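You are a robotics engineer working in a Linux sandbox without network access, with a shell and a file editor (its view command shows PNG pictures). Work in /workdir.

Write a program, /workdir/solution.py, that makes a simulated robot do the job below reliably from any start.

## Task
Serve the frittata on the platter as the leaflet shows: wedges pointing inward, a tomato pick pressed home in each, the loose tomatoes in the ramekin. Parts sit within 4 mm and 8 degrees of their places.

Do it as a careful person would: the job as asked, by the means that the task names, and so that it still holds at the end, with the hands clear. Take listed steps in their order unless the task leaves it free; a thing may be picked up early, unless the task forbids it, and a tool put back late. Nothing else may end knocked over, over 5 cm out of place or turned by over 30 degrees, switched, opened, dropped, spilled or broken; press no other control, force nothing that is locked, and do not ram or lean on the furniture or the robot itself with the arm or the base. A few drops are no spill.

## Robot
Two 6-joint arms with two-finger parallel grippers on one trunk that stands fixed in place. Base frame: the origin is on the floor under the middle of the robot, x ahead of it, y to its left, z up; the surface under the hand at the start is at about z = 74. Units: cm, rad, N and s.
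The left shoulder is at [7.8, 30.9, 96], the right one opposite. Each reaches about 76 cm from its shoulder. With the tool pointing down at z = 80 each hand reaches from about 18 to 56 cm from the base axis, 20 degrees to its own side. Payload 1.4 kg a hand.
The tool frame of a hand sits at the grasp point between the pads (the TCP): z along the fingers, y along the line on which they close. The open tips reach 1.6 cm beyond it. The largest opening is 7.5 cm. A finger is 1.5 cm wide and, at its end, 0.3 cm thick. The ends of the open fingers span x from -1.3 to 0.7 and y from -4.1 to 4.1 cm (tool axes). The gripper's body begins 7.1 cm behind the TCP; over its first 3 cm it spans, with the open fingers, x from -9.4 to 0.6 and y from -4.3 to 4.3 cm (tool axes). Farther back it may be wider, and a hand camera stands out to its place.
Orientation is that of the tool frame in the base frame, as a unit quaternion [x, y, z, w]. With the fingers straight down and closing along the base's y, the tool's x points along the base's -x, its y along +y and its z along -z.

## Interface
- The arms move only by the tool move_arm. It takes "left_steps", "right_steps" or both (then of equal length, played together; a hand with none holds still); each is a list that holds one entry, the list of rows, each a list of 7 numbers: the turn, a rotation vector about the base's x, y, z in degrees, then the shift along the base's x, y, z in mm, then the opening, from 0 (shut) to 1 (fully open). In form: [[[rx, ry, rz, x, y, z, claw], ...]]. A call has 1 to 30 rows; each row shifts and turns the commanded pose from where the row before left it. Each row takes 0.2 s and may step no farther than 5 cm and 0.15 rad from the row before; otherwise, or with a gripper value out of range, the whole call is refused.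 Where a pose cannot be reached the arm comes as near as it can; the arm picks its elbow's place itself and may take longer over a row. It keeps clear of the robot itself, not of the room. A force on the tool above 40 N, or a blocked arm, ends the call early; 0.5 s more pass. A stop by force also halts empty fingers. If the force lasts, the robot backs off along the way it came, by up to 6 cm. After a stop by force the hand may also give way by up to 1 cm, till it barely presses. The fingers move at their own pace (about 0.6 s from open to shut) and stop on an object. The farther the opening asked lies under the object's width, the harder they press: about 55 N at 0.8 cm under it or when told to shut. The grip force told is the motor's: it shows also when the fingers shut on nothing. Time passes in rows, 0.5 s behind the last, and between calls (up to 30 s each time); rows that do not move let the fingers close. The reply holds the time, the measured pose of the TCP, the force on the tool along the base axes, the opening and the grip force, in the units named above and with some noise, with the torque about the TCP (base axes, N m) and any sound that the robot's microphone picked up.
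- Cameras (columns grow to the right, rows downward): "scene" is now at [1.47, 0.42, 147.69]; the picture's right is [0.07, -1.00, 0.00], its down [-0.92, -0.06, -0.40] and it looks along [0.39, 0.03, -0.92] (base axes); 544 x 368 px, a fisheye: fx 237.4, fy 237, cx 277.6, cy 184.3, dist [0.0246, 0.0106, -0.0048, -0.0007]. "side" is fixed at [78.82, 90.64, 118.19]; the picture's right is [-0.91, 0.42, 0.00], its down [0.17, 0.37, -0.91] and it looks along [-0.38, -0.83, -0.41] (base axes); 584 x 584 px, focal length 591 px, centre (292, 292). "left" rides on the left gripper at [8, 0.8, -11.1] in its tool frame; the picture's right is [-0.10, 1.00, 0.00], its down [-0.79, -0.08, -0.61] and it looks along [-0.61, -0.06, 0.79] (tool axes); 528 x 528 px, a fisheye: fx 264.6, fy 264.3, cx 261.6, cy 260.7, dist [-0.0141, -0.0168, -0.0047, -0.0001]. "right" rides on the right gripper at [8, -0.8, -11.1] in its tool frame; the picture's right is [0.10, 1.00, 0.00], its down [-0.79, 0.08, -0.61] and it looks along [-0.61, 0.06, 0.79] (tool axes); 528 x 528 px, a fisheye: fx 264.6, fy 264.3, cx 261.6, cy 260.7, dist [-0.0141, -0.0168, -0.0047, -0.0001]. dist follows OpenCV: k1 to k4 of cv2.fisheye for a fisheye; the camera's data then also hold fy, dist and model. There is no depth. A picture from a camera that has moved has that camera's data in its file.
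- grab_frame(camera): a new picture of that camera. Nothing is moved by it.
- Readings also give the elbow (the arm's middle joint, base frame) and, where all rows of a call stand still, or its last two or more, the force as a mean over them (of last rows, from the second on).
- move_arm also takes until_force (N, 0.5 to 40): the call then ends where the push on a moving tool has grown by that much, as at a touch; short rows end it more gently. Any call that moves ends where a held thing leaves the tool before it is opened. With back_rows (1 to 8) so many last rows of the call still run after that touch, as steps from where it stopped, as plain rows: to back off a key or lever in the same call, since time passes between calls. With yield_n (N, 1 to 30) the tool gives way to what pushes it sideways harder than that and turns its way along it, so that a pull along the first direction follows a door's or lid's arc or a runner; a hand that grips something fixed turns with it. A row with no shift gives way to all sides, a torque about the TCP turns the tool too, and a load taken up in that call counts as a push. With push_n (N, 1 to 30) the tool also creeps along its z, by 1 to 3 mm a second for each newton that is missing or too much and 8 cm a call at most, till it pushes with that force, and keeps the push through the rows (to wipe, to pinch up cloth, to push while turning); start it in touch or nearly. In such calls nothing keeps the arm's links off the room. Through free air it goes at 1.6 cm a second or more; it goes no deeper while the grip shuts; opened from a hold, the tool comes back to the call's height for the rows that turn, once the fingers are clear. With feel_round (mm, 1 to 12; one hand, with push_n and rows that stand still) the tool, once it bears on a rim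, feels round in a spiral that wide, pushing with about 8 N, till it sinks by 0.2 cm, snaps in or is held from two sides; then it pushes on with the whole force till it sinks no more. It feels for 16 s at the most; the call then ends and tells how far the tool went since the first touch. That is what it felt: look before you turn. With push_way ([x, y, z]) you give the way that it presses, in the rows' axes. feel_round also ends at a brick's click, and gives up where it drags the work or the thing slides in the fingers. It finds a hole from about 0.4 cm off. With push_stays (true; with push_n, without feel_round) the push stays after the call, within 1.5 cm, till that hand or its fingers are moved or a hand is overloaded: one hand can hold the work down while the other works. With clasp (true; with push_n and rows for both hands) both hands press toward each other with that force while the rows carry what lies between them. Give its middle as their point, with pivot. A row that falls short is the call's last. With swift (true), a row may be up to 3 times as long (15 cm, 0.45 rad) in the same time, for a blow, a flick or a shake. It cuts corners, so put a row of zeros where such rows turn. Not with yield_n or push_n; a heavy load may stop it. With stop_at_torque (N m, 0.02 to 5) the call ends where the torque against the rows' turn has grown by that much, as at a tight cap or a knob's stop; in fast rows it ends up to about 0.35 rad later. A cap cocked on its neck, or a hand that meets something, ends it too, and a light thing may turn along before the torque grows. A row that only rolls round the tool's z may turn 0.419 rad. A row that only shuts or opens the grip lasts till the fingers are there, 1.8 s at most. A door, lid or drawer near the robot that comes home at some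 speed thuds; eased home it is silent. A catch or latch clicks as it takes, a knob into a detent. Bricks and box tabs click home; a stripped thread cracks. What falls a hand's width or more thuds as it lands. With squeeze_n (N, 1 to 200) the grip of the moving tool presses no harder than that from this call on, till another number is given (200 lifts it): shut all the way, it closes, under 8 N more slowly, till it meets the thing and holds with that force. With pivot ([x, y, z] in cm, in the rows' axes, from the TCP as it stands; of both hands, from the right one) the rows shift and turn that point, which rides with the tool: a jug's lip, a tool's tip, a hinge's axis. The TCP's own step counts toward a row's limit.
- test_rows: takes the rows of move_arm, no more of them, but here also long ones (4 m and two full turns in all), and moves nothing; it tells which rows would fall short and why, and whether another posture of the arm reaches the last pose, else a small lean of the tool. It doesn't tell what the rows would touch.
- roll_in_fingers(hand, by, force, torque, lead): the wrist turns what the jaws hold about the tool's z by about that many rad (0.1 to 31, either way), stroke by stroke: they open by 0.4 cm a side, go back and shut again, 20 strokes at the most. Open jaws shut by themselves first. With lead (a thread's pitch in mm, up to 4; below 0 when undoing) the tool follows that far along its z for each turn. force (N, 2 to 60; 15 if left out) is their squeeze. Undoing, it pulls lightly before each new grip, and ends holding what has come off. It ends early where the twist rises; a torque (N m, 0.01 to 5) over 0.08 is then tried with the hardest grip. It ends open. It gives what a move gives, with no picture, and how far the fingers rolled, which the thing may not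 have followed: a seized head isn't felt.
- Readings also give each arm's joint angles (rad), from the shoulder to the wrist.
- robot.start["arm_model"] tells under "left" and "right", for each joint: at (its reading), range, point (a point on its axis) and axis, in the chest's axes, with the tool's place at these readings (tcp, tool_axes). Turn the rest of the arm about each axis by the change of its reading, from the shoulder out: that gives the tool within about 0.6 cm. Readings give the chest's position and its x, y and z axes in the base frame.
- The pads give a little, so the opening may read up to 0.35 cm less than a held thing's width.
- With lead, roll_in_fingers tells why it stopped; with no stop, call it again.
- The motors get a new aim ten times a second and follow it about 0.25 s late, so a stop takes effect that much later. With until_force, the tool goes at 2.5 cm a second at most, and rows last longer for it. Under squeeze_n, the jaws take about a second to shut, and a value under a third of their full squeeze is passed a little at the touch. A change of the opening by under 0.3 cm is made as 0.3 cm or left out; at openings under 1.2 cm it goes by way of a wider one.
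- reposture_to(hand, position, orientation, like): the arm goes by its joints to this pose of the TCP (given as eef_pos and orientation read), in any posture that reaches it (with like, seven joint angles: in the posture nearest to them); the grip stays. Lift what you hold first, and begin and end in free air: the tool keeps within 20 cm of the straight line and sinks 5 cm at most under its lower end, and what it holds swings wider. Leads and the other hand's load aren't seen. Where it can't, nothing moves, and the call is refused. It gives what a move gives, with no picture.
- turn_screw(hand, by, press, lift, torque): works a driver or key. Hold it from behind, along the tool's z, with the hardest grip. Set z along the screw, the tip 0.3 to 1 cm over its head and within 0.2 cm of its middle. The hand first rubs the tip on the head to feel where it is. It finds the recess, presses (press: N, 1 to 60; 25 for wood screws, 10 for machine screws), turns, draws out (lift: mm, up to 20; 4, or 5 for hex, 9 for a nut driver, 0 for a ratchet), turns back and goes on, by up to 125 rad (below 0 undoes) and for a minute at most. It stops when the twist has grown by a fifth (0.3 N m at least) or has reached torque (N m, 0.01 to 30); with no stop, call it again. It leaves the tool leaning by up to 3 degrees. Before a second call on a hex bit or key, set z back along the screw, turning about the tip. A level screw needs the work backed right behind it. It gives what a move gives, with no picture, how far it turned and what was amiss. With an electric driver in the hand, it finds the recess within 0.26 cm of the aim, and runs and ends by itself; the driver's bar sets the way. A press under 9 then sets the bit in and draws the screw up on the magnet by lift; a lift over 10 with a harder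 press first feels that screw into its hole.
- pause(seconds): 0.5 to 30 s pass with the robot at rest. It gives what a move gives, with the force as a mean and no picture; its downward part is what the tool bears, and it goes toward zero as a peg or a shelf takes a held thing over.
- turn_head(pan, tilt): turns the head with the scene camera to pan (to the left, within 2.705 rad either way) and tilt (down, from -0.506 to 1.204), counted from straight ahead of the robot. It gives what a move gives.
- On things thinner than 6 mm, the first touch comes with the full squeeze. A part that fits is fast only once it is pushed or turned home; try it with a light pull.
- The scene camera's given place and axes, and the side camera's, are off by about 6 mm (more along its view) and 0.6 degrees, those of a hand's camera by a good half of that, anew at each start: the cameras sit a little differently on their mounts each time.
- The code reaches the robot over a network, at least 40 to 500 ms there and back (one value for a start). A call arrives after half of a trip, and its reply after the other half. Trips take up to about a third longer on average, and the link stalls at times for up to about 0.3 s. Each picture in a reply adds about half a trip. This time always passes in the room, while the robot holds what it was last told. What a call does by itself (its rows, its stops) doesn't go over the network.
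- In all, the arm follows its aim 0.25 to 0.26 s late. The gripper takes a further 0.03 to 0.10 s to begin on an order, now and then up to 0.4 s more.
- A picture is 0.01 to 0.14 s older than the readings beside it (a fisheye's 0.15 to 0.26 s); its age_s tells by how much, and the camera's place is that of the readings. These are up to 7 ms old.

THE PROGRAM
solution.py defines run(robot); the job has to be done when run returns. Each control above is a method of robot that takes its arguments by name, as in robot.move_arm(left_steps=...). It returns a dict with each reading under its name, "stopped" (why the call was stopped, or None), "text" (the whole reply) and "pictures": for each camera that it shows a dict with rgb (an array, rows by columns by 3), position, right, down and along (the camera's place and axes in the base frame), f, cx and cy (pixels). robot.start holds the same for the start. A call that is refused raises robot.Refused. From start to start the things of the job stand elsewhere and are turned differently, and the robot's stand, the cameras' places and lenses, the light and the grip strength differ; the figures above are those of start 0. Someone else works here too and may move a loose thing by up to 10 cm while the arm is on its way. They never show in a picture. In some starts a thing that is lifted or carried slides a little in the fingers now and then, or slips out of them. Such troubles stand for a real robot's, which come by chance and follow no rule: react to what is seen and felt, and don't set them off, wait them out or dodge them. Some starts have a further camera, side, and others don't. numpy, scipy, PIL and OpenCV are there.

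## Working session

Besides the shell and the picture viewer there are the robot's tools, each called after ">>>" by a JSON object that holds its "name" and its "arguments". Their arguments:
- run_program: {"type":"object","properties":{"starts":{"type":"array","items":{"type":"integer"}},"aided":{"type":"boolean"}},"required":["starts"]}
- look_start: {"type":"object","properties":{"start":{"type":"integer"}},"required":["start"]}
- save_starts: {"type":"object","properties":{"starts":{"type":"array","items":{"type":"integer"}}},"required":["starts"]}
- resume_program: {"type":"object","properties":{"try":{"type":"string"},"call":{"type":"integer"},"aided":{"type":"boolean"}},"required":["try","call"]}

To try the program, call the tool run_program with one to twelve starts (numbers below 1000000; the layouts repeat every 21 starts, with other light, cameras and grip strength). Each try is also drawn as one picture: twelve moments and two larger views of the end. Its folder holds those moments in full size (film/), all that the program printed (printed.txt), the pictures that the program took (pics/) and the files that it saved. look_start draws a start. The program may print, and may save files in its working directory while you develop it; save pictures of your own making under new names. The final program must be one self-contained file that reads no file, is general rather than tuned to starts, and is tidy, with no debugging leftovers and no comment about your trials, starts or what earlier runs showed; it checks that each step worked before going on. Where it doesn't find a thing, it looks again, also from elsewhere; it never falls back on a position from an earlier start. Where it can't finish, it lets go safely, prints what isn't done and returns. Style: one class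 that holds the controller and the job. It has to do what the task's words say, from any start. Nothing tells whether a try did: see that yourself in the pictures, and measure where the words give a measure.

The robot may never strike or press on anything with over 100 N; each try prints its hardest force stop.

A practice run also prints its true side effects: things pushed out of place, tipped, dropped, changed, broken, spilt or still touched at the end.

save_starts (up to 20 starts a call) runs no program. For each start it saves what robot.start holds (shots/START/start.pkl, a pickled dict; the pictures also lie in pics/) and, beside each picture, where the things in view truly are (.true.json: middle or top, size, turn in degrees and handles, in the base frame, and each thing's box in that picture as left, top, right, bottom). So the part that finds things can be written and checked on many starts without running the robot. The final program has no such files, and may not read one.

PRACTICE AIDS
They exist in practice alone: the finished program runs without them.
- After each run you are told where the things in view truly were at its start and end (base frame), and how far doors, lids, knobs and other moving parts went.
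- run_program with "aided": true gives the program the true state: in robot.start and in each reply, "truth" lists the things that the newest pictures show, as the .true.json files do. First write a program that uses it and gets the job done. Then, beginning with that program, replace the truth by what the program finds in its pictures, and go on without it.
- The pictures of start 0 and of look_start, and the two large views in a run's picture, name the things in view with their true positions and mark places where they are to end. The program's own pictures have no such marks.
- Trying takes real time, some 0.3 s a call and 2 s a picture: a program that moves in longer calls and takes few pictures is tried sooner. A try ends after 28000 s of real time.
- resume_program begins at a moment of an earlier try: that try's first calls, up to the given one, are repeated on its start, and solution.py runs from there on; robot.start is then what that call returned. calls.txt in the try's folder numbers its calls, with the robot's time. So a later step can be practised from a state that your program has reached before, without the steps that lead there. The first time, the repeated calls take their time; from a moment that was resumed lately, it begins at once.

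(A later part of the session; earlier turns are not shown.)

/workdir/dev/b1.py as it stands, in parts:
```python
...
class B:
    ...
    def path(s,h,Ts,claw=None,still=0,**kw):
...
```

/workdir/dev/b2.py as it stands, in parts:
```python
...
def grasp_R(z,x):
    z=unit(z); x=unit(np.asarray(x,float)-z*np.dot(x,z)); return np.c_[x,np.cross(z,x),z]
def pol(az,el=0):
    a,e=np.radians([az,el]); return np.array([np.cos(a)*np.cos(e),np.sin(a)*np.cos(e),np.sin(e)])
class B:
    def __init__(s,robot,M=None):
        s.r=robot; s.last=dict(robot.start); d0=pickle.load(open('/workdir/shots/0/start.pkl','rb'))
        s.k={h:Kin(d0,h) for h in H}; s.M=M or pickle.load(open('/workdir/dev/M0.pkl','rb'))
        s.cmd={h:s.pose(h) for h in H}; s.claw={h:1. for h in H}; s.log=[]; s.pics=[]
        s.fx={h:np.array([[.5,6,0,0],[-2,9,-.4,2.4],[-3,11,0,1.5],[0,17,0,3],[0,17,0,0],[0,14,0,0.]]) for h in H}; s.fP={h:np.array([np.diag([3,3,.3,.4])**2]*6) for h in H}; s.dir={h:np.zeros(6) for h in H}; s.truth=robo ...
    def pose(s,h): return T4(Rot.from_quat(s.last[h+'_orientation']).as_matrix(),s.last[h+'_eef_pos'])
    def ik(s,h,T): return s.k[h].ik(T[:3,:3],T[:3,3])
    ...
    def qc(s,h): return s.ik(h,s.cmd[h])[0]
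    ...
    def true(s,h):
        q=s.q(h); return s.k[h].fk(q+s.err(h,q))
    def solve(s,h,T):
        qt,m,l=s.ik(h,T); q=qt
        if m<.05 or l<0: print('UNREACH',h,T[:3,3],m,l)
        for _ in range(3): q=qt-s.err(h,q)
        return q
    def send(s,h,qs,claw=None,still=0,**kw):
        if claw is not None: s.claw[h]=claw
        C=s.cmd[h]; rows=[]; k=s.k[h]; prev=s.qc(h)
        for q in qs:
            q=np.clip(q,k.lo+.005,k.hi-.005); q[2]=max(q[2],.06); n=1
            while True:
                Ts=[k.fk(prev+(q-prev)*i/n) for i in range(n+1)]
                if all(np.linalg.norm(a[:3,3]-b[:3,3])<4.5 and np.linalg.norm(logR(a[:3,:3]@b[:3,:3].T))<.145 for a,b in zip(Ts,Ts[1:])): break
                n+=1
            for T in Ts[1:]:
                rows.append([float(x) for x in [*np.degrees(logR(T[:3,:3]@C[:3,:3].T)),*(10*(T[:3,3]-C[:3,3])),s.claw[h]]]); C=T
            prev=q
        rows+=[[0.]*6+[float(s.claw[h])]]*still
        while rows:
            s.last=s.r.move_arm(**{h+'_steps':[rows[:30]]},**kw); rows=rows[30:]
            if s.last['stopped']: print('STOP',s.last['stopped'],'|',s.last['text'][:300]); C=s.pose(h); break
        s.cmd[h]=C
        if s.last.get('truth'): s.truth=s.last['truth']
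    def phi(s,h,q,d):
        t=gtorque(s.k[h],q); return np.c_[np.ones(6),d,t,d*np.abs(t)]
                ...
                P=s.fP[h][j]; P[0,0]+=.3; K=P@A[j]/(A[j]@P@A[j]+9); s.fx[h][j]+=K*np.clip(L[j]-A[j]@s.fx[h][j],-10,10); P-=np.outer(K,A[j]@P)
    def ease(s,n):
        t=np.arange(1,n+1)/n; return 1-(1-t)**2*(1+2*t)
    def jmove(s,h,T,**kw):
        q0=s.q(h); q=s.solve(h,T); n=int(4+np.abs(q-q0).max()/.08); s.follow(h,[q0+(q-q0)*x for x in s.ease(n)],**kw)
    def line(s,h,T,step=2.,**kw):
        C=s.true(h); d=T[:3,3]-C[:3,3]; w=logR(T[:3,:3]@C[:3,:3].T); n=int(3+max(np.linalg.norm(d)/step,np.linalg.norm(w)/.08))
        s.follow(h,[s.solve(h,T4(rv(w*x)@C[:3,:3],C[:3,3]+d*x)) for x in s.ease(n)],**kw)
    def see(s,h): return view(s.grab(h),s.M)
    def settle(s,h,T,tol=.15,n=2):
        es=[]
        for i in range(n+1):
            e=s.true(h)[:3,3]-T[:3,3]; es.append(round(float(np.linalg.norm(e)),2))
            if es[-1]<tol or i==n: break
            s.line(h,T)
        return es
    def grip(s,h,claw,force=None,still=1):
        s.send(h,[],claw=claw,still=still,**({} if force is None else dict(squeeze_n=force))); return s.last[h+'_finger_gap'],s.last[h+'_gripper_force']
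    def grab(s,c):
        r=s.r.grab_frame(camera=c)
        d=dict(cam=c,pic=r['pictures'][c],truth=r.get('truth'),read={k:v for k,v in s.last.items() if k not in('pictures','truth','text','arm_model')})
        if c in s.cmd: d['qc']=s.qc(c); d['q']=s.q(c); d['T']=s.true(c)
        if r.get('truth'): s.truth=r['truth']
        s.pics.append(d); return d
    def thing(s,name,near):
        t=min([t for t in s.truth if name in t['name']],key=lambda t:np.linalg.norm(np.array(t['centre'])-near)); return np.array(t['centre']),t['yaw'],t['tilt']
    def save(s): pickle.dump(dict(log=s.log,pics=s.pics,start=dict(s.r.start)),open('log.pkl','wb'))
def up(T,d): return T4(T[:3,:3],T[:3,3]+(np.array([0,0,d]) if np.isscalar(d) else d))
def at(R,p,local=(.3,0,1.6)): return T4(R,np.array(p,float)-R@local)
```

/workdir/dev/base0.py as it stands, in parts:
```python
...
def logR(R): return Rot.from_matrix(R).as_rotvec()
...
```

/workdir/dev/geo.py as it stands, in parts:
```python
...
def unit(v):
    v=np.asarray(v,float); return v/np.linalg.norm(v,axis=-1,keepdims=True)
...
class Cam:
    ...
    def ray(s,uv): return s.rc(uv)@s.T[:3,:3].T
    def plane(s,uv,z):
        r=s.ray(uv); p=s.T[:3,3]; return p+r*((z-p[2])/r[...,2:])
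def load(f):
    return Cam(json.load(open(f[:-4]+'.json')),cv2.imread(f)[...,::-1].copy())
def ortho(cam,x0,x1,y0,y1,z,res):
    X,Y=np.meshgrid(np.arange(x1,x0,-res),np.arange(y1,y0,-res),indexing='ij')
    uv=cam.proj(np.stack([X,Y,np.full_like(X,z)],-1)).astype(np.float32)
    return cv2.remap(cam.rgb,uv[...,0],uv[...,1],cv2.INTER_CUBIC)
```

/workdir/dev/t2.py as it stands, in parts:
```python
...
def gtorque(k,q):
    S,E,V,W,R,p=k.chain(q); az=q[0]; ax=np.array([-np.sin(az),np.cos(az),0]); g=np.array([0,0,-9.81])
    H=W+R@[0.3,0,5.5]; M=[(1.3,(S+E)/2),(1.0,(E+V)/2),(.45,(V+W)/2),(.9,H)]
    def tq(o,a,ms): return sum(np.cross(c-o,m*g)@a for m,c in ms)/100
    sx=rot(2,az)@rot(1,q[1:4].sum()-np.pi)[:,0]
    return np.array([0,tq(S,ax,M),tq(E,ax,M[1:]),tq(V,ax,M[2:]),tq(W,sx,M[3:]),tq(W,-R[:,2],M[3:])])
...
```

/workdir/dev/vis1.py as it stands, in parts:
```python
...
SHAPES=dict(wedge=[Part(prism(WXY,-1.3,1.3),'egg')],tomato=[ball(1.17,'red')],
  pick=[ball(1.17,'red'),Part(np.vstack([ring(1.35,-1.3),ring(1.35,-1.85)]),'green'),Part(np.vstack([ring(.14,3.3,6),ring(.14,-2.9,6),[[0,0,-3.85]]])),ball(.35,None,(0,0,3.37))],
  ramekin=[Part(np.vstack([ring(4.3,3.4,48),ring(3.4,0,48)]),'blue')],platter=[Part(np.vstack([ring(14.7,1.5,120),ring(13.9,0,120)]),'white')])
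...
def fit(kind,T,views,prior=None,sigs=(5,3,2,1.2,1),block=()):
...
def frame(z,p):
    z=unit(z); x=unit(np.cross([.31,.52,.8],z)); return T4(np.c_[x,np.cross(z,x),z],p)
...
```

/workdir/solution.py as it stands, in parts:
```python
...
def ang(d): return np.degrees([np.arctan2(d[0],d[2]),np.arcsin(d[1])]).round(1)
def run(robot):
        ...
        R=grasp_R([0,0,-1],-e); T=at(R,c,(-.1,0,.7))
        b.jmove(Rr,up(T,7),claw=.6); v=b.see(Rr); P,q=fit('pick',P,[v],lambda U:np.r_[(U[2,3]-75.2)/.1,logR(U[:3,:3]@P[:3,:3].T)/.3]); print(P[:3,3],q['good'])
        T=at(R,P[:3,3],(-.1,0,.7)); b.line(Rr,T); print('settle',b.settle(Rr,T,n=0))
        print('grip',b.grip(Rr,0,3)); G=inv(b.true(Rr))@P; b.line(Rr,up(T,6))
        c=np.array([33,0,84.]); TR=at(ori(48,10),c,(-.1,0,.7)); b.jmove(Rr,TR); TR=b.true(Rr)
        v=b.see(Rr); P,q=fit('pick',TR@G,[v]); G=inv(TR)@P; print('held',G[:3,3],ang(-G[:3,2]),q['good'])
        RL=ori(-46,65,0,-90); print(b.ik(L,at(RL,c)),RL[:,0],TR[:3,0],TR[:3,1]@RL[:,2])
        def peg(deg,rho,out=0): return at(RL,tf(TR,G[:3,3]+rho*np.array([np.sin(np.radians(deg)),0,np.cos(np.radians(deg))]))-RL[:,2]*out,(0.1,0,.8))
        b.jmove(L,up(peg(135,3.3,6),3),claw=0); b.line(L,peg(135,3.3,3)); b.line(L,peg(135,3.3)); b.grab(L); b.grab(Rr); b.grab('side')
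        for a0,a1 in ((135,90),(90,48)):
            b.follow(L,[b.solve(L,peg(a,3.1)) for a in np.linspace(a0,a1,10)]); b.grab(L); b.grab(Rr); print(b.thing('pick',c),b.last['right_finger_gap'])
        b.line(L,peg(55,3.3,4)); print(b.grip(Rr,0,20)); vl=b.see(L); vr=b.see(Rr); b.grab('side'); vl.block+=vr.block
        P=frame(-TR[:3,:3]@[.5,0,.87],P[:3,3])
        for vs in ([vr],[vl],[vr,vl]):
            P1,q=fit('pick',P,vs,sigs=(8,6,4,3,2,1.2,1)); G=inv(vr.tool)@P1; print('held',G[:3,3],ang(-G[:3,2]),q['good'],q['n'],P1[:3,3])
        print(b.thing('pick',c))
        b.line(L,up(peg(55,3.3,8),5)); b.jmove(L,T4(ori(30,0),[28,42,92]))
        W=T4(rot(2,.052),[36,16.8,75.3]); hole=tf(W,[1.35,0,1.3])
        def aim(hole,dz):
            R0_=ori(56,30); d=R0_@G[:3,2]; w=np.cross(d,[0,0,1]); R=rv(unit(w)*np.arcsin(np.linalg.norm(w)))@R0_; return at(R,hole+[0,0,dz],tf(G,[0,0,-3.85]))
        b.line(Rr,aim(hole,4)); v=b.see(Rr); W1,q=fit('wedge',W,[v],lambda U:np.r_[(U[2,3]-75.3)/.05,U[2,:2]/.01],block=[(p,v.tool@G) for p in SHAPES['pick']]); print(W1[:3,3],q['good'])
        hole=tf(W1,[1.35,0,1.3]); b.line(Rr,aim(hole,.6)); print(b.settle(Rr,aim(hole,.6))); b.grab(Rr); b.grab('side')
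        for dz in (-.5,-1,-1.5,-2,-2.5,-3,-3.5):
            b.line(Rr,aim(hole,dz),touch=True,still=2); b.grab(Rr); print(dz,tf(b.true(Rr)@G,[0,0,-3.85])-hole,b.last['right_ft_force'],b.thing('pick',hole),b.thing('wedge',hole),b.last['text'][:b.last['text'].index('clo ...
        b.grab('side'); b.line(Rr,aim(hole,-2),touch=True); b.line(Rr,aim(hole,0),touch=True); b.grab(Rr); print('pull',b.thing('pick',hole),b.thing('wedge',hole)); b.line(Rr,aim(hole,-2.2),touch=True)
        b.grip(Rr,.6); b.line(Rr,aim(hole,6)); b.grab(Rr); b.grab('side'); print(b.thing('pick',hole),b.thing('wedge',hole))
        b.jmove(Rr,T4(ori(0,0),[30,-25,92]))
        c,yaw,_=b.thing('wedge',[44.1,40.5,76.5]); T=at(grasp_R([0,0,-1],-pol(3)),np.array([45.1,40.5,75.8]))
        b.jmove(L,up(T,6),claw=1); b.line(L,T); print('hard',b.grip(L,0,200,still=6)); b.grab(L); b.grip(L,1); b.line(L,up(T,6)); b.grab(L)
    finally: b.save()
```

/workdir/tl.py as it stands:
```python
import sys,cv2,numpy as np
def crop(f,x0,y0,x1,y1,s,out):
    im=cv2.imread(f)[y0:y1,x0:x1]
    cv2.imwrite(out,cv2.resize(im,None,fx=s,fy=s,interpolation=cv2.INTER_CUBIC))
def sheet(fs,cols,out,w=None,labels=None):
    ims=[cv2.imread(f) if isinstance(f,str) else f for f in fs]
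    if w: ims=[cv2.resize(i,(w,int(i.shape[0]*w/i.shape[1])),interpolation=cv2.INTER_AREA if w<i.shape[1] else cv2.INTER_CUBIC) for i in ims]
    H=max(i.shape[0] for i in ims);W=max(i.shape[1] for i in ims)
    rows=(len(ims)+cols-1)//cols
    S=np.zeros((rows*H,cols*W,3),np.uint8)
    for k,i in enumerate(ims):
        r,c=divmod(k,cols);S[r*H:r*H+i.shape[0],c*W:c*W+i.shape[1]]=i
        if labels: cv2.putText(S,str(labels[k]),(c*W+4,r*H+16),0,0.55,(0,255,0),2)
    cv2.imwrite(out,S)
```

View /workdir/v/a.png

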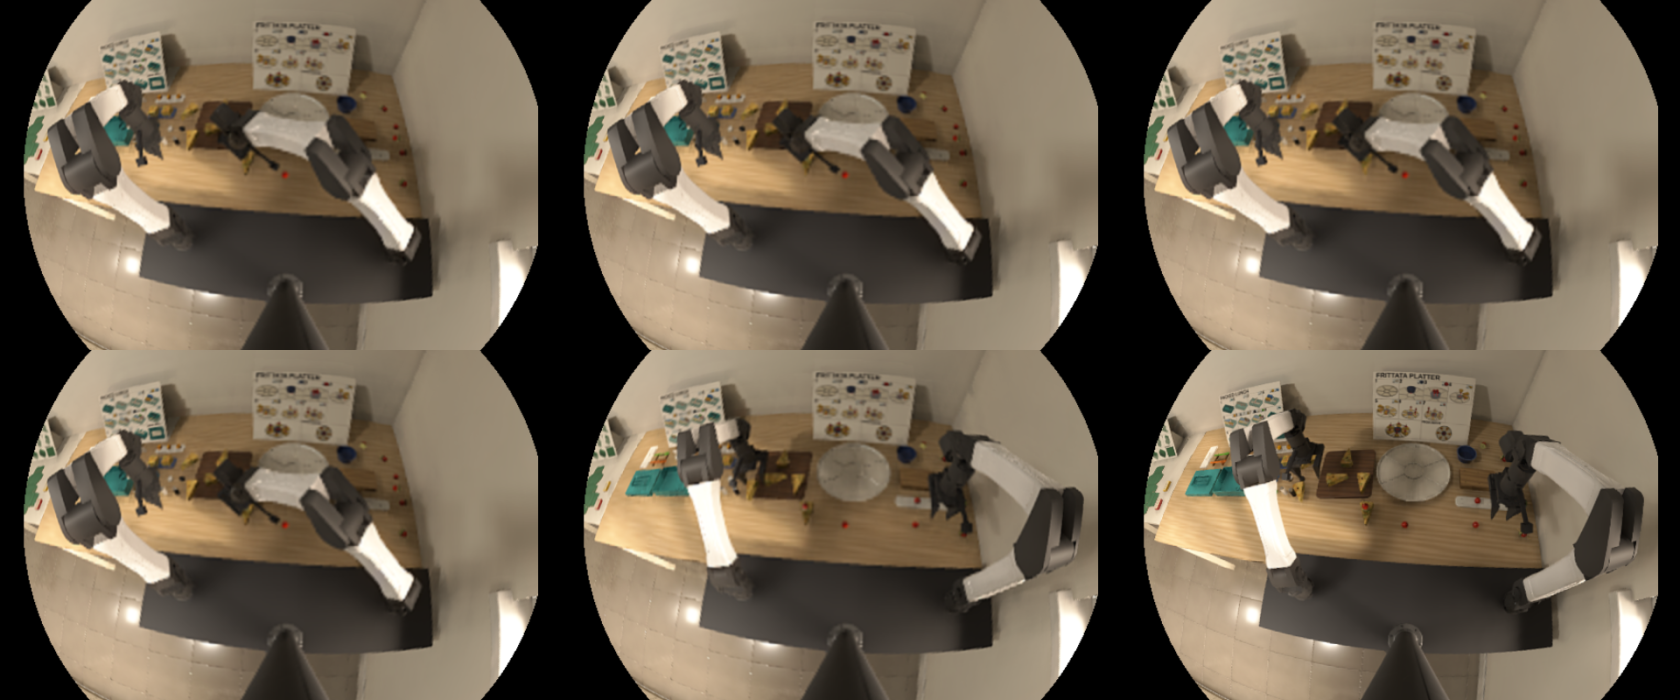

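```bash
cd /workdir; python -c "
import pickle,numpy as np,glob
np.set_printoptions(precision=0,suppress=True,linewidth=200)
D=pickle.load(open('runs/009_start0/log.pkl','rb'))
for l in D['log']: print(l['h'][0],l['n'],'qc',l['qc']*1e3,'err',(l['q']-l['qt'])*1e3,'lag',(l['qc']-l['q'])*1e3)
" | head -22; cd dev; python -c "
from t2 import *
for r in ('009_start0',):
  D=pickle.load(open('../runs/%s/log.pkl'%r,'rb')); k=Kin(D['start'],'right'); X=[];Y=[]
  def jac(q):
    T=k.fk(q); return np.array([np.r_[(k.fk(q+d)[:3,3]-T[:3,3])/100,logR(k.fk(q+d)[:3,:3]@T[:3,:3].T)]*1e4 for d in np.eye(6)*1e-4])
  for p in D['pics']:
    if p['cam']=='right':
      X.append(p['qc']-p['q']); Y.append(jac(p['q'])@np.r_[p['read']['right_ft_force'],p['read']['right_wrist_torque']])
  X=np.array(X);Y=np.array(Y)
  for j in range(6): c=np.polyfit(X[:,j],Y[:,j],1); print(j,c,np.std(np.polyval(c,X[:,j])-Y[:,j]),np.std(Y[:,j]))
"
```

```text
r 22 qc [ 821.  674. 1314. 1172.  -21. 1328.] err [-3. -3. -3.  2. -1.  5.] lag [ 10.  28. -17. -20. -16.   9.]
r 6 qc [ 828.  819. 1418.  957.  -25. 1299.] err [  2.   4. -10.   6.   3.   1.] lag [  7.  24.  24. -25. -20. -15.]
r 6 qc [ 814.  636. 1325. 1175.    8. 1293.] err [-2. -1.  3.  1.  2. -1.] lag [ -3. -35. -21.  16.  15. -14.]
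r 20 qc [ 841.  573. 1286. 1060.   13.  -16.] err [ 1.  0. -8.  1.  2.  1.] lag [  7. -36. -12. -22.  13. -15.]
l 28 qc [-1216.  -104.  2577.  -428.   384. -1431.] err [ 9.  4. -5.  3. -7. -6.] lag [-15. -24.  19. -23.  24.  -8.]
l 5 qc [-1161.   279.  2499.  -744.   312. -1449.] err [ 2. -7.  3.  8. -5.  1.] lag [  5.  24. -21. -30. -12. -11.]
l 4 qc [-1120.   416.  2397.  -785.   277. -1467.] err [ 6. -1. -4.  5. -9. -1.] lag [ -1.  25. -16. -31.  -5. -10.]
l 10 qc [-1134.   556.  2392.  -917.   292. -1437.] err [  1.  10.  -5. -12.   4.   4.] lag [  1.  15. -12. -15. -14.  10.]
l 10 qc [-1094.   662.  2429. -1036.   253. -1480.] err [-3. 10.  0. -9.  4.  2.] lag [  5.  12.  14. -15. -15. -12.]
l 5 qc [-1172.   477.  2572.  -988.   344. -1429.] err [ 26.  72. -62. -20. -23. -11.] lag [ -37. -101.   76.   41.   45.   23.]
l 7 qc [-1252.  -109.  2662.  -457.   416. -1390.] err [  29.  112.  -21. -111.  -26.  -14.] lag [ -46. -140.   42.  139.   52.   29.]
l 28 qc [ 504.  157. 1659. 1383.  -11.   12.] err [-64.  26.  -8.  -7.  20.  69.] lag [ 66.  -9. -10.  36. -31. -50.]
r 11 qc [1011.  984.  724.  930.  -85.   16.] err [  2.  12. -15.   5.   3.  -3.] lag [  6.  18.  -3. -28. -21.  14.]
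r 4 qc [1000. 1031.  811.  834.  -94.   22.] err [ 0.  1. -6. 10. -3. -3.] lag [ -5.  26.  29. -34. -16.  15.]
r 3 qc [ 996. 1031.  816.  832.  -61.   22.] err [ 1. -1. 10. -5.  4.  2.] lag [ -6.  26.  16. -22.  11.  12.]
r 3 qc [ 995. 1031.  774.  876.  -54.   22.] err [ 1.  3. -7. 14. -3.  5.] lag [-5. 24. -9.  3. 17.  7.]
r 3 qc [ 995. 1045.  829.  801.  -54.   -4.] err [-0. -2. -5.  5. -1.  2.] lag [ -5.  29.  28. -31.  15. -17.]
r 3 qc [ 995. 1052.  837.  786.  -53.  -10.] err [-0. -5.  1.  2. -0.  1.] lag [ -5.  31.  22. -29.  14. -15.]
r 3 qc [ 995. 1060.  844.  772.  -53.  -10.] err [ 1.  2. -4.  6. -3. -3.] lag [ -6.  25.  27. -33.  17. -12.]
r 3 qc [ 995. 1067.  850.  758.  -54.   16.] err [-1. -6. -4. 11. -0.  3.] lag [ -5.  32.  27. -37.  15.  10.]
r 3 qc [ 995. 1075.  856.  745.  -53.   23.] err [  1. -13.  -7.  10.  -2.  -3.] lag [ -5.  40.  30. -36.  17.  16.]
r 3 qc [ 995. 1083.  861.  732.  -53.   22.] err [  0. -21.  -4.  -4.  -1.   3.] lag [ -5.  47.  27. -22.  15.  10.]
0 [-59.71  -0.01] 0.3399862074314765 0.4829902236198448
1 [-45.3   0. ] 1.287846714593978 2.059707810585508
2 [-76.49   0.93] 1.090439999832107 1.6955452001411564
3 [31.78  1.15] 1.0194181880277973 1.103749195464907
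4 [-1.07 -0.07] 0.1328982614629535 0.1337522988762972
5 [-7.18 -0.03] 0.08516424145004246 0.12286028920446453
```

```bash
cd /workdir/dev; cat > f3.py <<'EOF'
from t2 import *
import glob
for r in ('009_start0','007_start0','005_start0','005_start2'):
  D=pickle.load(open('../runs/%s/log.pkl'%r,'rb')); k=Kin(D['start'],'right'); A=[];Y=[]
  def jac(q):
    T=k.fk(q); return np.array([np.r_[(k.fk(q+d)[:3,3]-T[:3,3])/100,logR(k.fk(q+d)[:3,:3]@T[:3,:3].T)]*1e4 for d in np.eye(6)*1e-4])
  W=np.array([1,1,1,15,15,15.])
  for p in D['pics']:
    if p['cam']=='right' and p['q'][2]>.5:
      A.append(-np.linalg.inv(jac(p['q']))*(p['qc']-p['q'])*W[:,None]); Y.append(np.r_[p['read']['right_ft_force'],p['read']['right_wrist_torque']]*W)
  A=np.vstack(A);Y=np.concatenate(Y); x=np.linalg.lstsq(A,Y,rcond=None)[0]; print(r,x,np.std((A@x-Y).reshape(-1,6),0),np.std(Y.reshape(-1,6),0))
D=pickle.load(open('../runs/009_start0/log.pkl','rb'))
for p in D['pics'][13:23]:
  if p['cam']=='right': print((p['qc']-p['q'])*1e3,p['read']['right_ft_force'],p['read']['right_wrist_torque'])
print(jac(p['q'])[:,2])
EOF
python f3.py
```

```text
009_start0 [3.59 2.15 1.9  1.22 4.71 5.18] [2.46 3.77 3.89 1.27 0.94 0.34] [2.63 3.91 4.04 1.53 0.89 1.08]
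007_start0 [-6.27  5.18  3.66  3.44  6.92  5.73] [2.53 2.67 3.74 1.23 1.11 0.45] [2.8  2.9  4.2  1.15 1.81 0.96]
005_start0 [7.53 4.67 1.36 2.62 3.57 5.  ] [5.38 3.62 1.93 1.19 1.74 1.02] [5.84 3.92 2.18 1.53 1.62 1.4 ]
005_start2 [8.5  4.24 3.26 2.04 3.28 4.88] [4.66 2.64 2.23 0.9  1.66 0.89] [5.11 2.94 2.53 1.24 1.7  1.21]
[-5.36 23.66 -8.82  3.38 16.63  6.85] [-8.4, -11.2, -0.3] [0.09, -0.13, -0.13]
[ -5.31  28.62  27.87 -31.38  15.21 -16.5 ] [-1.5, 1.4, 3.3] [-0.16, -0.02, 0.02]
[ -4.9   31.5   21.85 -28.59  14.49 -15.19] [-0.7, 1.0, 3.2] [-0.16, -0.01, 0.01]
[ -5.57  24.53  27.16 -32.53  17.03 -12.15] [-1.2, -1.6, 3.4] [-0.11, -0.04, 0.0]
[ -4.65  32.5   27.36 -37.31  14.63  10.12] [0.0, 0.9, 5.0] [-0.08, 0.01, -0.12]
[ -5.22  39.61  29.7  -35.96  16.66  15.56] [-1.6, -0.7, 6.8] [-0.11, 0.05, -0.11]
[ -5.28  47.06  26.7  -21.86  15.45   9.6 ] [-1.5, -2.8, 7.4] [-0.13, 0.05, -0.11]
[ -4.98  55.43  23.79  -9.96  14.   -14.04] [-2.1, -3.7, 7.5] [-0.11, 0.04, 0.03]Traceback (most recent call last):
  File "/workdir/dev/f3.py", line 15, in <module>
    print(jac(p['q'])[:,2])
              ~^^^^^
KeyError: 'q'
```

```bash
cd /workdir; python - <<'EOF'
s=open('dev/b2.py').read()
i=s.index("s.fx={h:"); j=s.index("s.dir={h:")
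s=s[:i]+"s.fx={h:np.r_[np.array([[.5,6,0,0],[-2,9,-.4,2.4],[-3,11,0,1.5],[0,17,0,3],[0,17,0,0],[0,14,0,0.]]).ravel(),np.zeros(6)] for h in H}; s.fP={h:np.diag(np.r_[[2,3,.3,.4]*6,[2]*3,[6]*3])**2 for h in H}; "+s[j:]
i=s.index("    def phi"); j=s.index("    def ease")
s=s[:i]+'''    def jac(s,h,q,local=(0,0,0)):
        k=s.k[h]; T=k.fk(q); U=[k.fk(q+d) for d in np.eye(6)*1e-4]
        return np.array([np.r_[(tf(u,local)-tf(T,local))/100,logR(T[:3,:3].T@u[:3,:3])] for u in U]).T*1e4
    def phi(s,h,q,d):
        t=gtorque(s.k[h],q); A=np.zeros((6,30))
        for j in range(6): A[j,4*j:4*j+4]=1,d[j],t[j],d[j]*abs(t[j])
        J=s.jac(h,q); A[:,24:]=np.linalg.solve(J.T@J+1e-5*np.eye(6),J.T); return A
    def follow(s,h,qs,still=1,touch=False,**kw):
        q=q0=s.q(h); lag=s.qc(h)-q; out=[]; d=np.zeros(6); keep=lag-s.phi(h,q,d)@s.fx[h]/1e3
        for w in qs:
            e=w-q; mv=np.abs(e)>.001; d=np.where(mv,np.sign(e),d); lag=s.phi(h,w,d)@s.fx[h]/1e3+np.where(d!=0,0,keep); q=np.where(mv,w,q); out.append(q+lag)
        s.send(h,out,still=still,**kw); q1=s.q(h); L=(s.qc(h)-q1)*1e3
        s.dir[h]=np.where(d!=0,d,s.dir[h]); s.log.append(dict(h=h,q0=q0,qt=q,q=q1,qc=s.qc(h),d=d,n=len(qs),F=s.last[h+'_ft_force'],touch=touch,e=s.k[h].fk(q1)[:3,3]-s.k[h].fk(q)[:3,3]))
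        if not s.last['stopped'] and not touch and d.any():
            A=s.phi(h,q1,d)[d!=0]; P=s.fP[h]; P[24:,24:]+=np.diag([.02]*3+[.3]*3); r=L[d!=0]-A@s.fx[h]; S=A@P@A.T+6*np.eye(len(A))
            if r@np.linalg.solve(S,r)>60: print('resync',h,r); P[24:,24:]+=np.diag([20]*3+[50]*3)**2; S=A@P@A.T+6*np.eye(len(A))
            K=P@A.T@np.linalg.inv(S); s.fx[h]+=K@r; P-=K@A@P
    def press(s,h,force,local,n=4,**kw):
        dq=s.jac(h,s.q(h),local)[:3].T@force/[80,80,80,10,10,10]; q=s.qc(h); s.send(h,[q+dq*(i+1)/n for i in range(n)],still=2,**kw)
'''+s[j:]
s=s.replace("rows=rows[30:]\n","rows=rows[30:]\n            for ln in s.last['text'].split('\\n'):\n                if not ln.startswith(('clock','left_','right_','chest','head pan','left joints allow','right joints allow')): print('  TEXT',s.last['clock'],ln[:400])\n")
open('dev/b2.py','w').write(s)
s=open('solution.py').read()
i=s.index("        b.jmove(L,up(peg"); 
s=s[:i]+'''        b.jmove(L,up(peg(135,3.3,6),3),claw=0); b.line(L,peg(135,3.3,3)); b.line(L,peg(135,3.3))
        b.follow(L,[b.solve(L,peg(a,3.1)) for a in np.linspace(135,42,16)]); print(b.thing('pick',c),b.last['right_finger_gap'])
        b.line(L,peg(55,3.3,4)); print(b.grip(Rr,0,20)); vr=b.see(Rr)
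        P=frame(-TR[:3,:3]@[.4,0,.87],P[:3,3])
        P1,q=fit('pick',P,[vr],sigs=(8,6,4,3,2,1.2,1)); G=inv(vr.tool)@P1; print('held',G[:3,3],ang(-G[:3,2]),q['good'],q['n'],P1[:3,3])
        print(b.thing('pick',c))
        b.line(L,up(peg(55,3.3,8),5)); b.jmove(L,T4(ori(30,0),[28,42,92]))
        W=T4(rot(2,.052),[36,16.8,75.3]); hole=tf(W,[1.35,0,1.3]); tip=tf(G,[0,0,-3.85])
        def aim(hole,dz):
            R0_=ori(56,30); d=R0_@G[:3,2]; w=np.cross(d,[0,0,1]); R=rv(unit(w)*np.arcsin(np.linalg.norm(w)))@R0_; return at(R,hole+[0,0,dz],tip)
        b.line(Rr,aim(hole,4)); v=b.see(Rr); W1,q=fit('wedge',W,[v],lambda U:np.r_[(U[2,3]-75.3)/.05,U[2,:2]/.01],block=[(p,v.tool@G) for p in SHAPES['pick']]); print(W1[:3,3],q['good'])
        hole=tf(W1,[1.35,0,1.3]); b.line(Rr,aim(hole,.6)); print(b.settle(Rr,aim(hole,.6))); b.grab(Rr)
        def rep(t): b.grab(Rr); print(t,tf(b.true(Rr),tip)-hole,b.last['right_ft_force'],b.thing('pick',hole),b.thing('wedge',hole),b.last['right_finger_gap'])
        b.line(Rr,aim(hole,-2.1),step=.5,touch=True); rep('in')
        for f in (6,12,18,24,30): b.press(Rr,np.array([0,0,-6.]),tip); rep(f)
        b.grab('side'); b.press(Rr,np.array([0,0,30.]),tip); rep('off')
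        b.line(Rr,aim(hole,-.5),touch=True); rep('pull'); b.line(Rr,aim(hole,-2.1),touch=True)
        print(b.grip(Rr,0,200,still=5)); b.grip(Rr,.6); b.line(Rr,aim(hole,6)); rep('end'); b.grab('side')
        b.jmove(Rr,T4(ori(0,0),[30,-25,92]))
        T=at(grasp_R([0,0,-1],-pol(3)),np.array([45.1,40.5,75.9]))
        b.jmove(L,up(T,6),claw=1); b.settle(L,up(T,6)); b.line(L,T); b.grip(L,0,5); print('hard',b.grip(L,0,200,still=6)); b.grab(L); b.grip(L,1); b.line(L,up(T,6)); b.grab(L)
        b.jmove(L,T4(ori(30,0),[28,42,92]))
        C=np.array([56.5,1,74.]); 
        def rim(a,dz=0): return at(grasp_R([0,0,-1],pol(a+90)*sg),C+14.2*pol(a)+[0,0,.7+dz])
        sg=-1
        print([b.ik(Rr,rim(a))[1:] for a in (180,240)])
        b.jmove(Rr,rim(180,5),claw=.35); b.settle(Rr,rim(180,5)); b.line(Rr,rim(180)); b.grab(Rr); print(b.grip(Rr,0,40)); b.grab(Rr); print(b.thing('platter',C))
        b.follow(Rr,[b.solve(Rr,rim(180+50*x)) for x in b.ease(20)],touch=True); b.grab(Rr); print(b.thing('platter',C),b.last['right_ft_force'],b.true(Rr)[:3,3]-rim(230)[:3,3])
        b.grip(Rr,.35); b.line(Rr,rim(230,6)); b.grab(Rr)
        for l in b.log: print(l['h'][0],l['e'].round(1),end=' ')
    finally: b.save()
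'''
open('solution.py','w').write(s)
EOF
```

```text
(no output)
```

>>> {"name": "run_program", "arguments": {"starts": [0], "aided": true}}

```text
start 0: the program ran to its end; ended at 154 s after 73 calls; force stops 2, the hardest at 40 N; side effects: lb pot tipped; fp pick0 broken; lb pot was pushed out of place; picture: runs/010_start0/film.png
truly, at the start (base frame, cm): serving platter middle [56.5, 1.0, 74.8], turned -90.0 degrees; salad ramekin middle [66.4, -20.9, 75.7], turned -93.0 degrees; salad tomato middle [32.6, 2.7, 75.2], turned 36.0 degrees; salad tomato middle [58.1, -42.7, 75.2], turned -22.0 degrees; salad tomato middle [44.0, -23.8, 75.8], turned 71.0 degrees; salad tomato middle [34.3, -22.5, 75.2], turned -154.0 degrees; frittata wedge middle [59.6, 46.8, 75.3], turned -39.0 degrees; frittata wedge middle [36.0, 16.8, 75.3], turned 3.0 degrees; frittata wedge middle [47.2, 22.0, 76.5], turned 0.0 degrees; frittata wedge middle [44.1, 40.5, 76.5], turned 3.0 degrees; frittata wedge middle [60.4, 30.0, 76.5], turned 180.0 degrees; frittata wedge middle [50.1, 31.3, 76.5], turned 103.0 degrees; tomato pick middle [36.0, -4.1, 75.2], turned 122.0 degrees; tomato pick middle [74.5, -30.0, 75.2], turned -27.0 degrees; tomato pick middle [31.9, -41.7, 75.2], turned -117.0 degrees; tomato pick middle [45.3, -43.2, 75.2], turned 87.0 degrees
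truly, at the end (base frame, cm): serving platter middle [56.5, 1.0, 74.8], turned -90.0 degrees; salad ramekin middle [66.4, -20.9, 75.7], turned -93.0 degrees; salad tomato middle [32.6, 2.7, 75.2], turned 36.0 degrees; salad tomato middle [58.1, -42.7, 75.2], turned -22.0 degrees; salad tomato middle [44.0, -23.8, 75.8], turned 71.0 degrees; salad tomato middle [34.3, -22.5, 75.2], turned -154.0 degrees; frittata wedge middle [59.8, 49.4, 75.3], turned -18.0 degrees; frittata wedge middle [36.0, 16.8, 75.3], turned 3.0 degrees; frittata wedge middle [64.4, 32.2, 76.5], turned 19.0 degrees; frittata wedge middle [53.8, 42.8, 76.5], turned 12.0 degrees; frittata wedge middle [72.5, 35.8, 76.5], turned -174.0 degrees; frittata wedge middle [61.0, 36.9, 76.5], turned 127.0 degrees; tomato pick middle [32.0, -3.2, 74.9], turned 139.0 degrees; tomato pick middle [74.5, -30.0, 75.2], turned -27.0 degrees; tomato pick middle [31.9, -41.7, 75.2], turned -117.0 degrees; tomato pick middle [45.3, -43.2, 75.2], turned 87.0 degrees
tops so far: 4, the hardest at 40 N
resync right [ -18.17  184.24  -86.18  -30.54   99.83 -176.46]
UNREACH right [43.86  1.54 84.91] 8.300803517454447 -0.007792680727841894
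UNREACH right [43.57  1.38 83.28] 8.449546713957183 -0.03449230586564633
UNREACH right [43.23  1.2  81.4 ] 8.566447258221224 -0.06397652782390839
UNREACH right [42.89  1.01 79.53] 8.623067483410082 -0.09228297302919586
UNREACH right [42.59  0.86 77.89] 8.62087881466006 -0.1160344943063305
UNREACH right [42.38  0.74 76.74] 8.589229376163125 -0.13231577060212496
UNREACH right [42.3  0.7 76.3] 8.570547397904214 -0.13838077854482522
  TEXT 144.9 right hand out of reach, approached as far as the arm can: row 3 (row 3: joint 6 at its end (1 is at the shoulder); short by 2.1 cm and 0.035 rad)
  TEXT 144.9 stops so far: 4, the hardest at 40 N
resync right [  -8.27  286.86 -441.69   31.82   87.42 -164.9 ]
  TEXT 147.3 stops so far: 4, the hardest at 40 N
(0.0, 13.7)
(array([56.5,  1. , 74.8]), -90.0, 0)
UNREACH right [42.3   0.61 76.3 ] 8.598688805070495 -0.13004003503403005
UNREACH right [42.31  0.35 76.3 ] 8.675075268134506 -0.1061331451243368
UNREACH right [42.34 -0.05 76.3 ] 8.782993655784566 -0.06830242839869749
UNREACH right [42.39 -0.59 76.3 ] 8.901497798053697 -0.018182379842196728
  TEXT 149.4 right hand out of reach, approached as far as the arm can: row 2 (row 2: joint 6 at its end (1 is at the shoulder); short by 2.5 cm and 0.035 rad)
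  TEXT 149.4 stops so far: 4, the hardest at 40 N
(array([56.5,  1. , 74.8]), -90.0, 0) [-8.6, -5.3, 0.3] [-0.51 13.33 10.22]
  TEXT 151.4 stops so far: 4, the hardest at 40 N
  TEXT 152.7 right hand out of reach, approached as far as the arm can: row 1 (row 1: joint 6 at its end (1 is at the shoulder); short by 3.5 cm and 0.105 rad)
  TEXT 152.7 stops so far: 4, the hardest at 40 N
resync right [ -36.8   -25.86 -750.1  1811.55 -273.15  749.97]
r [ 0.2 -0.   0.2] r [0.  0.2 0. ] r [0.1 0.1 0.3] r [0.3 0.4 0.2] l [ 0.2 -0.   0.1] l [-0.2  0.1 -0. ] l [ 0.3  0.  -0.1] l [-0.2 -0.2  0.1] l [ 0.  -0.3  0. ] l [ 2.6 -2.9 -6.7] l [  9.8 -29.6 -11.9] r [ -1.7 -15.5   0.4] r [ -1.7 -15.9   4. ] r [ -1.7 -15.9   4. ] r [ -1.6 -15.6   3.7] r [ -1.2 -15.5   6.2] r [ -3.2 -20.8   2.2] r [ -4.3 -21.9   2.9] r [ -4.9 -22.3  -4.9] r [-0.9 11.2  7.7] l [21.1 -8.3 -5. ] l [-5.8 21.8 -5.5] l [-7.  22.  -5.7] l [-8.2 22.1  0.1] l [-8.8 20.  -6.1] l [  3.4  18.1 -16.1] r [2.3 2.3 6.4] r [2.  1.2 5.4] r [1.9 1.  5.1] r [ 0.5 -0.2  8. ] r [-0.4 13.3 10. ] r [-0.4 13.3  3.7]
```

```bash
cd /workdir; head -32 runs/010_start0/printed.txt | cut -c1-420; head -24 runs/010_start0/calls.txt | tail -12
```

```text
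[36.   -3.91 75.16] 0.7241379310344828
settle [0.28]
grip (2.24, 6.8)
held [-0.19  0.04  0.67] [104.9  -1.4] 0.5227272727272727
(array([-1.05,  0.45,  2.51, -0.95,  0.23, -1.46]), np.float64(35.66135103505934), np.float64(0.29999047663392675)) [ 0.72  0.69 -0.  ] [-0.65 -0.73 -0.19] -0.9032584477892942
(array([33.5,  0.3, 84.5]), -134.0, 28) 2.24
(2.16, 16.7)
held [-0.24  0.05  0.81] [26.6  1.2] 0.972972972972973 37 [33.97  0.65 84.42]
(array([33.5,  0.4, 84.6]), -134.0, 27)
  TEXT 40.3 left hand out of reach, approached as far as the arm can: row 1 (row 1: the arm would meet the robot's body; short by 0.5 cm and 0.0 rad)
resync left [ -64.61 -575.79  108.69  499.49   62.13   23.3 ]
  TEXT 43.9 left hand out of reach, approached as far as the arm can: row 13 (row 13: the arm would meet the other arm; short by 2.2 cm and 0.122 rad)
resync left [1296.97  119.06 -822.98 1400.13 -251.25  804.09]
  TEXT 46.8 right hand out of reach, approached as far as the arm can: row 1 (row 1: the arm would meet the other arm; short by 2.3 cm and 0.035 rad)
resync right [ 161.95  391.91 -629.78   40.18   19.83    0.11]
[36.12 17.15 75.3 ] 0.8292682926829268
  TEXT 48.8 right hand out of reach, approached as far as the arm can: row 1 (row 1: the arm would meet the other arm; short by 1.3 cm and 0.052 rad)
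resync right [  82.9   717.64 -573.62  266.89   31.87   83.95]
  TEXT 50.0 right hand out of reach, approached as far as the arm can: row 1 (row 1: the arm would meet the other arm; short by 0.5 cm and 0.017 rad)
resync right [ 53.51 320.91  -1.18 428.12  27.81 127.23]
  TEXT 51.3 right hand out of reach, approached as far as the arm can: row 2 (row 2: the arm would meet the other arm; short by 0.8 cm and 0.035 rad)
resync right [ 87.44   7.41  -4.8   20.62  -3.17 116.83]
[16.53, 16.52, 16.26]
in [ -1.63 -16.13   4.13] [-0.3, -4.5, -2.0] (array([35.9,  1.2, 84.6]), -129.0, 22) (array([36. , 16.8, 75.3]), 3.0, 0) 2.16
6 [ -1.66 -16.2    4.14] [0.4, -4.4, -1.2] (array([35.9,  1.1, 84.6]), -129.0, 22) (array([36. , 16.8, 75.3]), 3.0, 0) 2.16
12 [ -1.76 -16.4    4.19] [-0.9, -4.6, -1.6] (array([35.9,  1. , 84.7]), -128.0, 22) (array([36. , 16.8, 75.3]), 3.0, 0) 2.16
18 [ -1.76 -16.46   4.21] [1.2, -2.2, -1.7] (array([35.9,  1. , 84.7]), -128.0, 23) (array([36. , 16.8, 75.3]), 3.0, 0) 2.16
24 [ -1.81 -16.59   4.25] [1.8, -1.2, 0.0] (array([35.8,  0.9, 84.7]), -128.0, 23) (array([36. , 16.8, 75.3]), 3.0, 0) 2.16
30 [ -1.87 -16.74   4.25] [4.3, 2.3, 0.5] (array([35.8,  0.8, 84.7]), -128.0, 23) (array([36. , 16.8, 75.3]), 3.0, 0) 2.16
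  TEXT 78.9 right hand out of reach, approached as far as the arm can: row 2 (row 2: the arm would meet the other arm; short by 2.3 cm and 0.07 rad)
off [ -1.89 -16.6    4.55] [0.7, -5.4, -3.4] (array([35.7,  0.8, 85. ]), -128.0, 23) (array([36. , 16.8, 75.3]), 3.0, 0) 2.16
pull [ -4.04 -22.12   1.69] [6.1, 2.9, 1.3] (array([33.8, -4.2, 82.1]), -128.0, 32) (array([36. , 16.8, 75.3]), 3.0, 0) 2.16
13 38.5 s move_arm
14 38.9 s grab_frame
15 40.3 s move_arm
16 43.9 s move_arm
17 45.7 s move_arm
18 46.8 s move_arm
19 47.3 s grab_frame
20 48.8 s move_arm
21 50.0 s move_arm
22 51.3 s move_arm
23 51.8 s grab_frame
24 59.1 s move_arm
```

```bash
cd /workdir/dev; python -c "
from geo import *
np.set_printoptions(precision=1,suppress=True)
a=load('../start0/pics/000_side.png'); b=load('../start0/pics/000_scene.png')
def tri(u,v):
    A=np.c_[a.ray(u),-b.ray(v)]; t=np.linalg.lstsq(A,b.T[:3,3]-a.T[:3,3],rcond=None)[0]; return a.T[:3,3]+t[0]*a.ray(u),b.T[:3,3]+t[1]*b.ray(v)
print(tri([293,169],[433,217]))
for z in (86,88,90): print(z,a.plane([[293,169],[583,297]],z),b.plane([[433,217],[300,228],[140,207],[433,309]],z))
r=a.ray([[295,191],[583,343]]);p=a.T[:3,3]
for x in (14,16,18): print(x,p+r*((x-p[0])/r[:,:1]))
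print('table edge',b.plane([[420,217],[300,227],[150,205]],74))
"; cd ..; python - <<'EOF'
import cv2,numpy as np,sys,pickle
sys.path.insert(0,'dev')
from geo import *
from tl import sheet
ims=[]
for s in range(20):
    d=pickle.load(open('shots/%d/start.pkl'%s,'rb')); c=Cam(d['pictures']['scene']); o=ortho(c,18,88,-62,62,75,.2)[...,::-1]
    ims.append((255*(o/255.)**.7).astype(np.uint8))
sheet(ims[:12],3,'v/a.png',labels=range(12)); sheet(ims[12:],3,'v/b.png',labels=range(12,20))
EOF
```

```text
(array([ 16.9, -42.5,  86.6]), array([ 19.5, -44.2,  88.7]))
86 [[ 15.7 -45.   86. ]
 [ 14.1  42.3  86. ]] [[ 20.3 -46.2  86. ]
 [ 15.7  -4.5  86. ]
 [ 17.6  43.3  86. ]
 [ -7.2 -44.   86. ]]
88 [[ 19.6 -36.6  88. ]
 [ 18.2  45.3  88. ]] [[ 19.7 -44.7  88. ]
 [ 15.3  -4.4  88. ]
 [ 17.1  41.9  88. ]
 [ -6.9 -42.6  88. ]]
90 [[ 23.6 -28.2  90. ]
 [ 22.2  48.3  90. ]] [[ 19.1 -43.2  90. ]
 [ 14.8  -4.2  90. ]
 [ 16.5  40.5  90. ]
 [ -6.7 -41.2  90. ]]
14 [[ 14.  -47.5  79.6]
 [ 14.   43.7  79.8]]
16 [[ 16.  -43.2  80.8]
 [ 16.   45.1  80.9]]
18 [[ 18.  -38.9  82. ]
 [ 18.   46.6  82.1]]
table edge [[ 23.9 -49.3  74. ]
 [ 18.8  -5.5  74. ]
 [ 21.9  47.5  74. ]]
```

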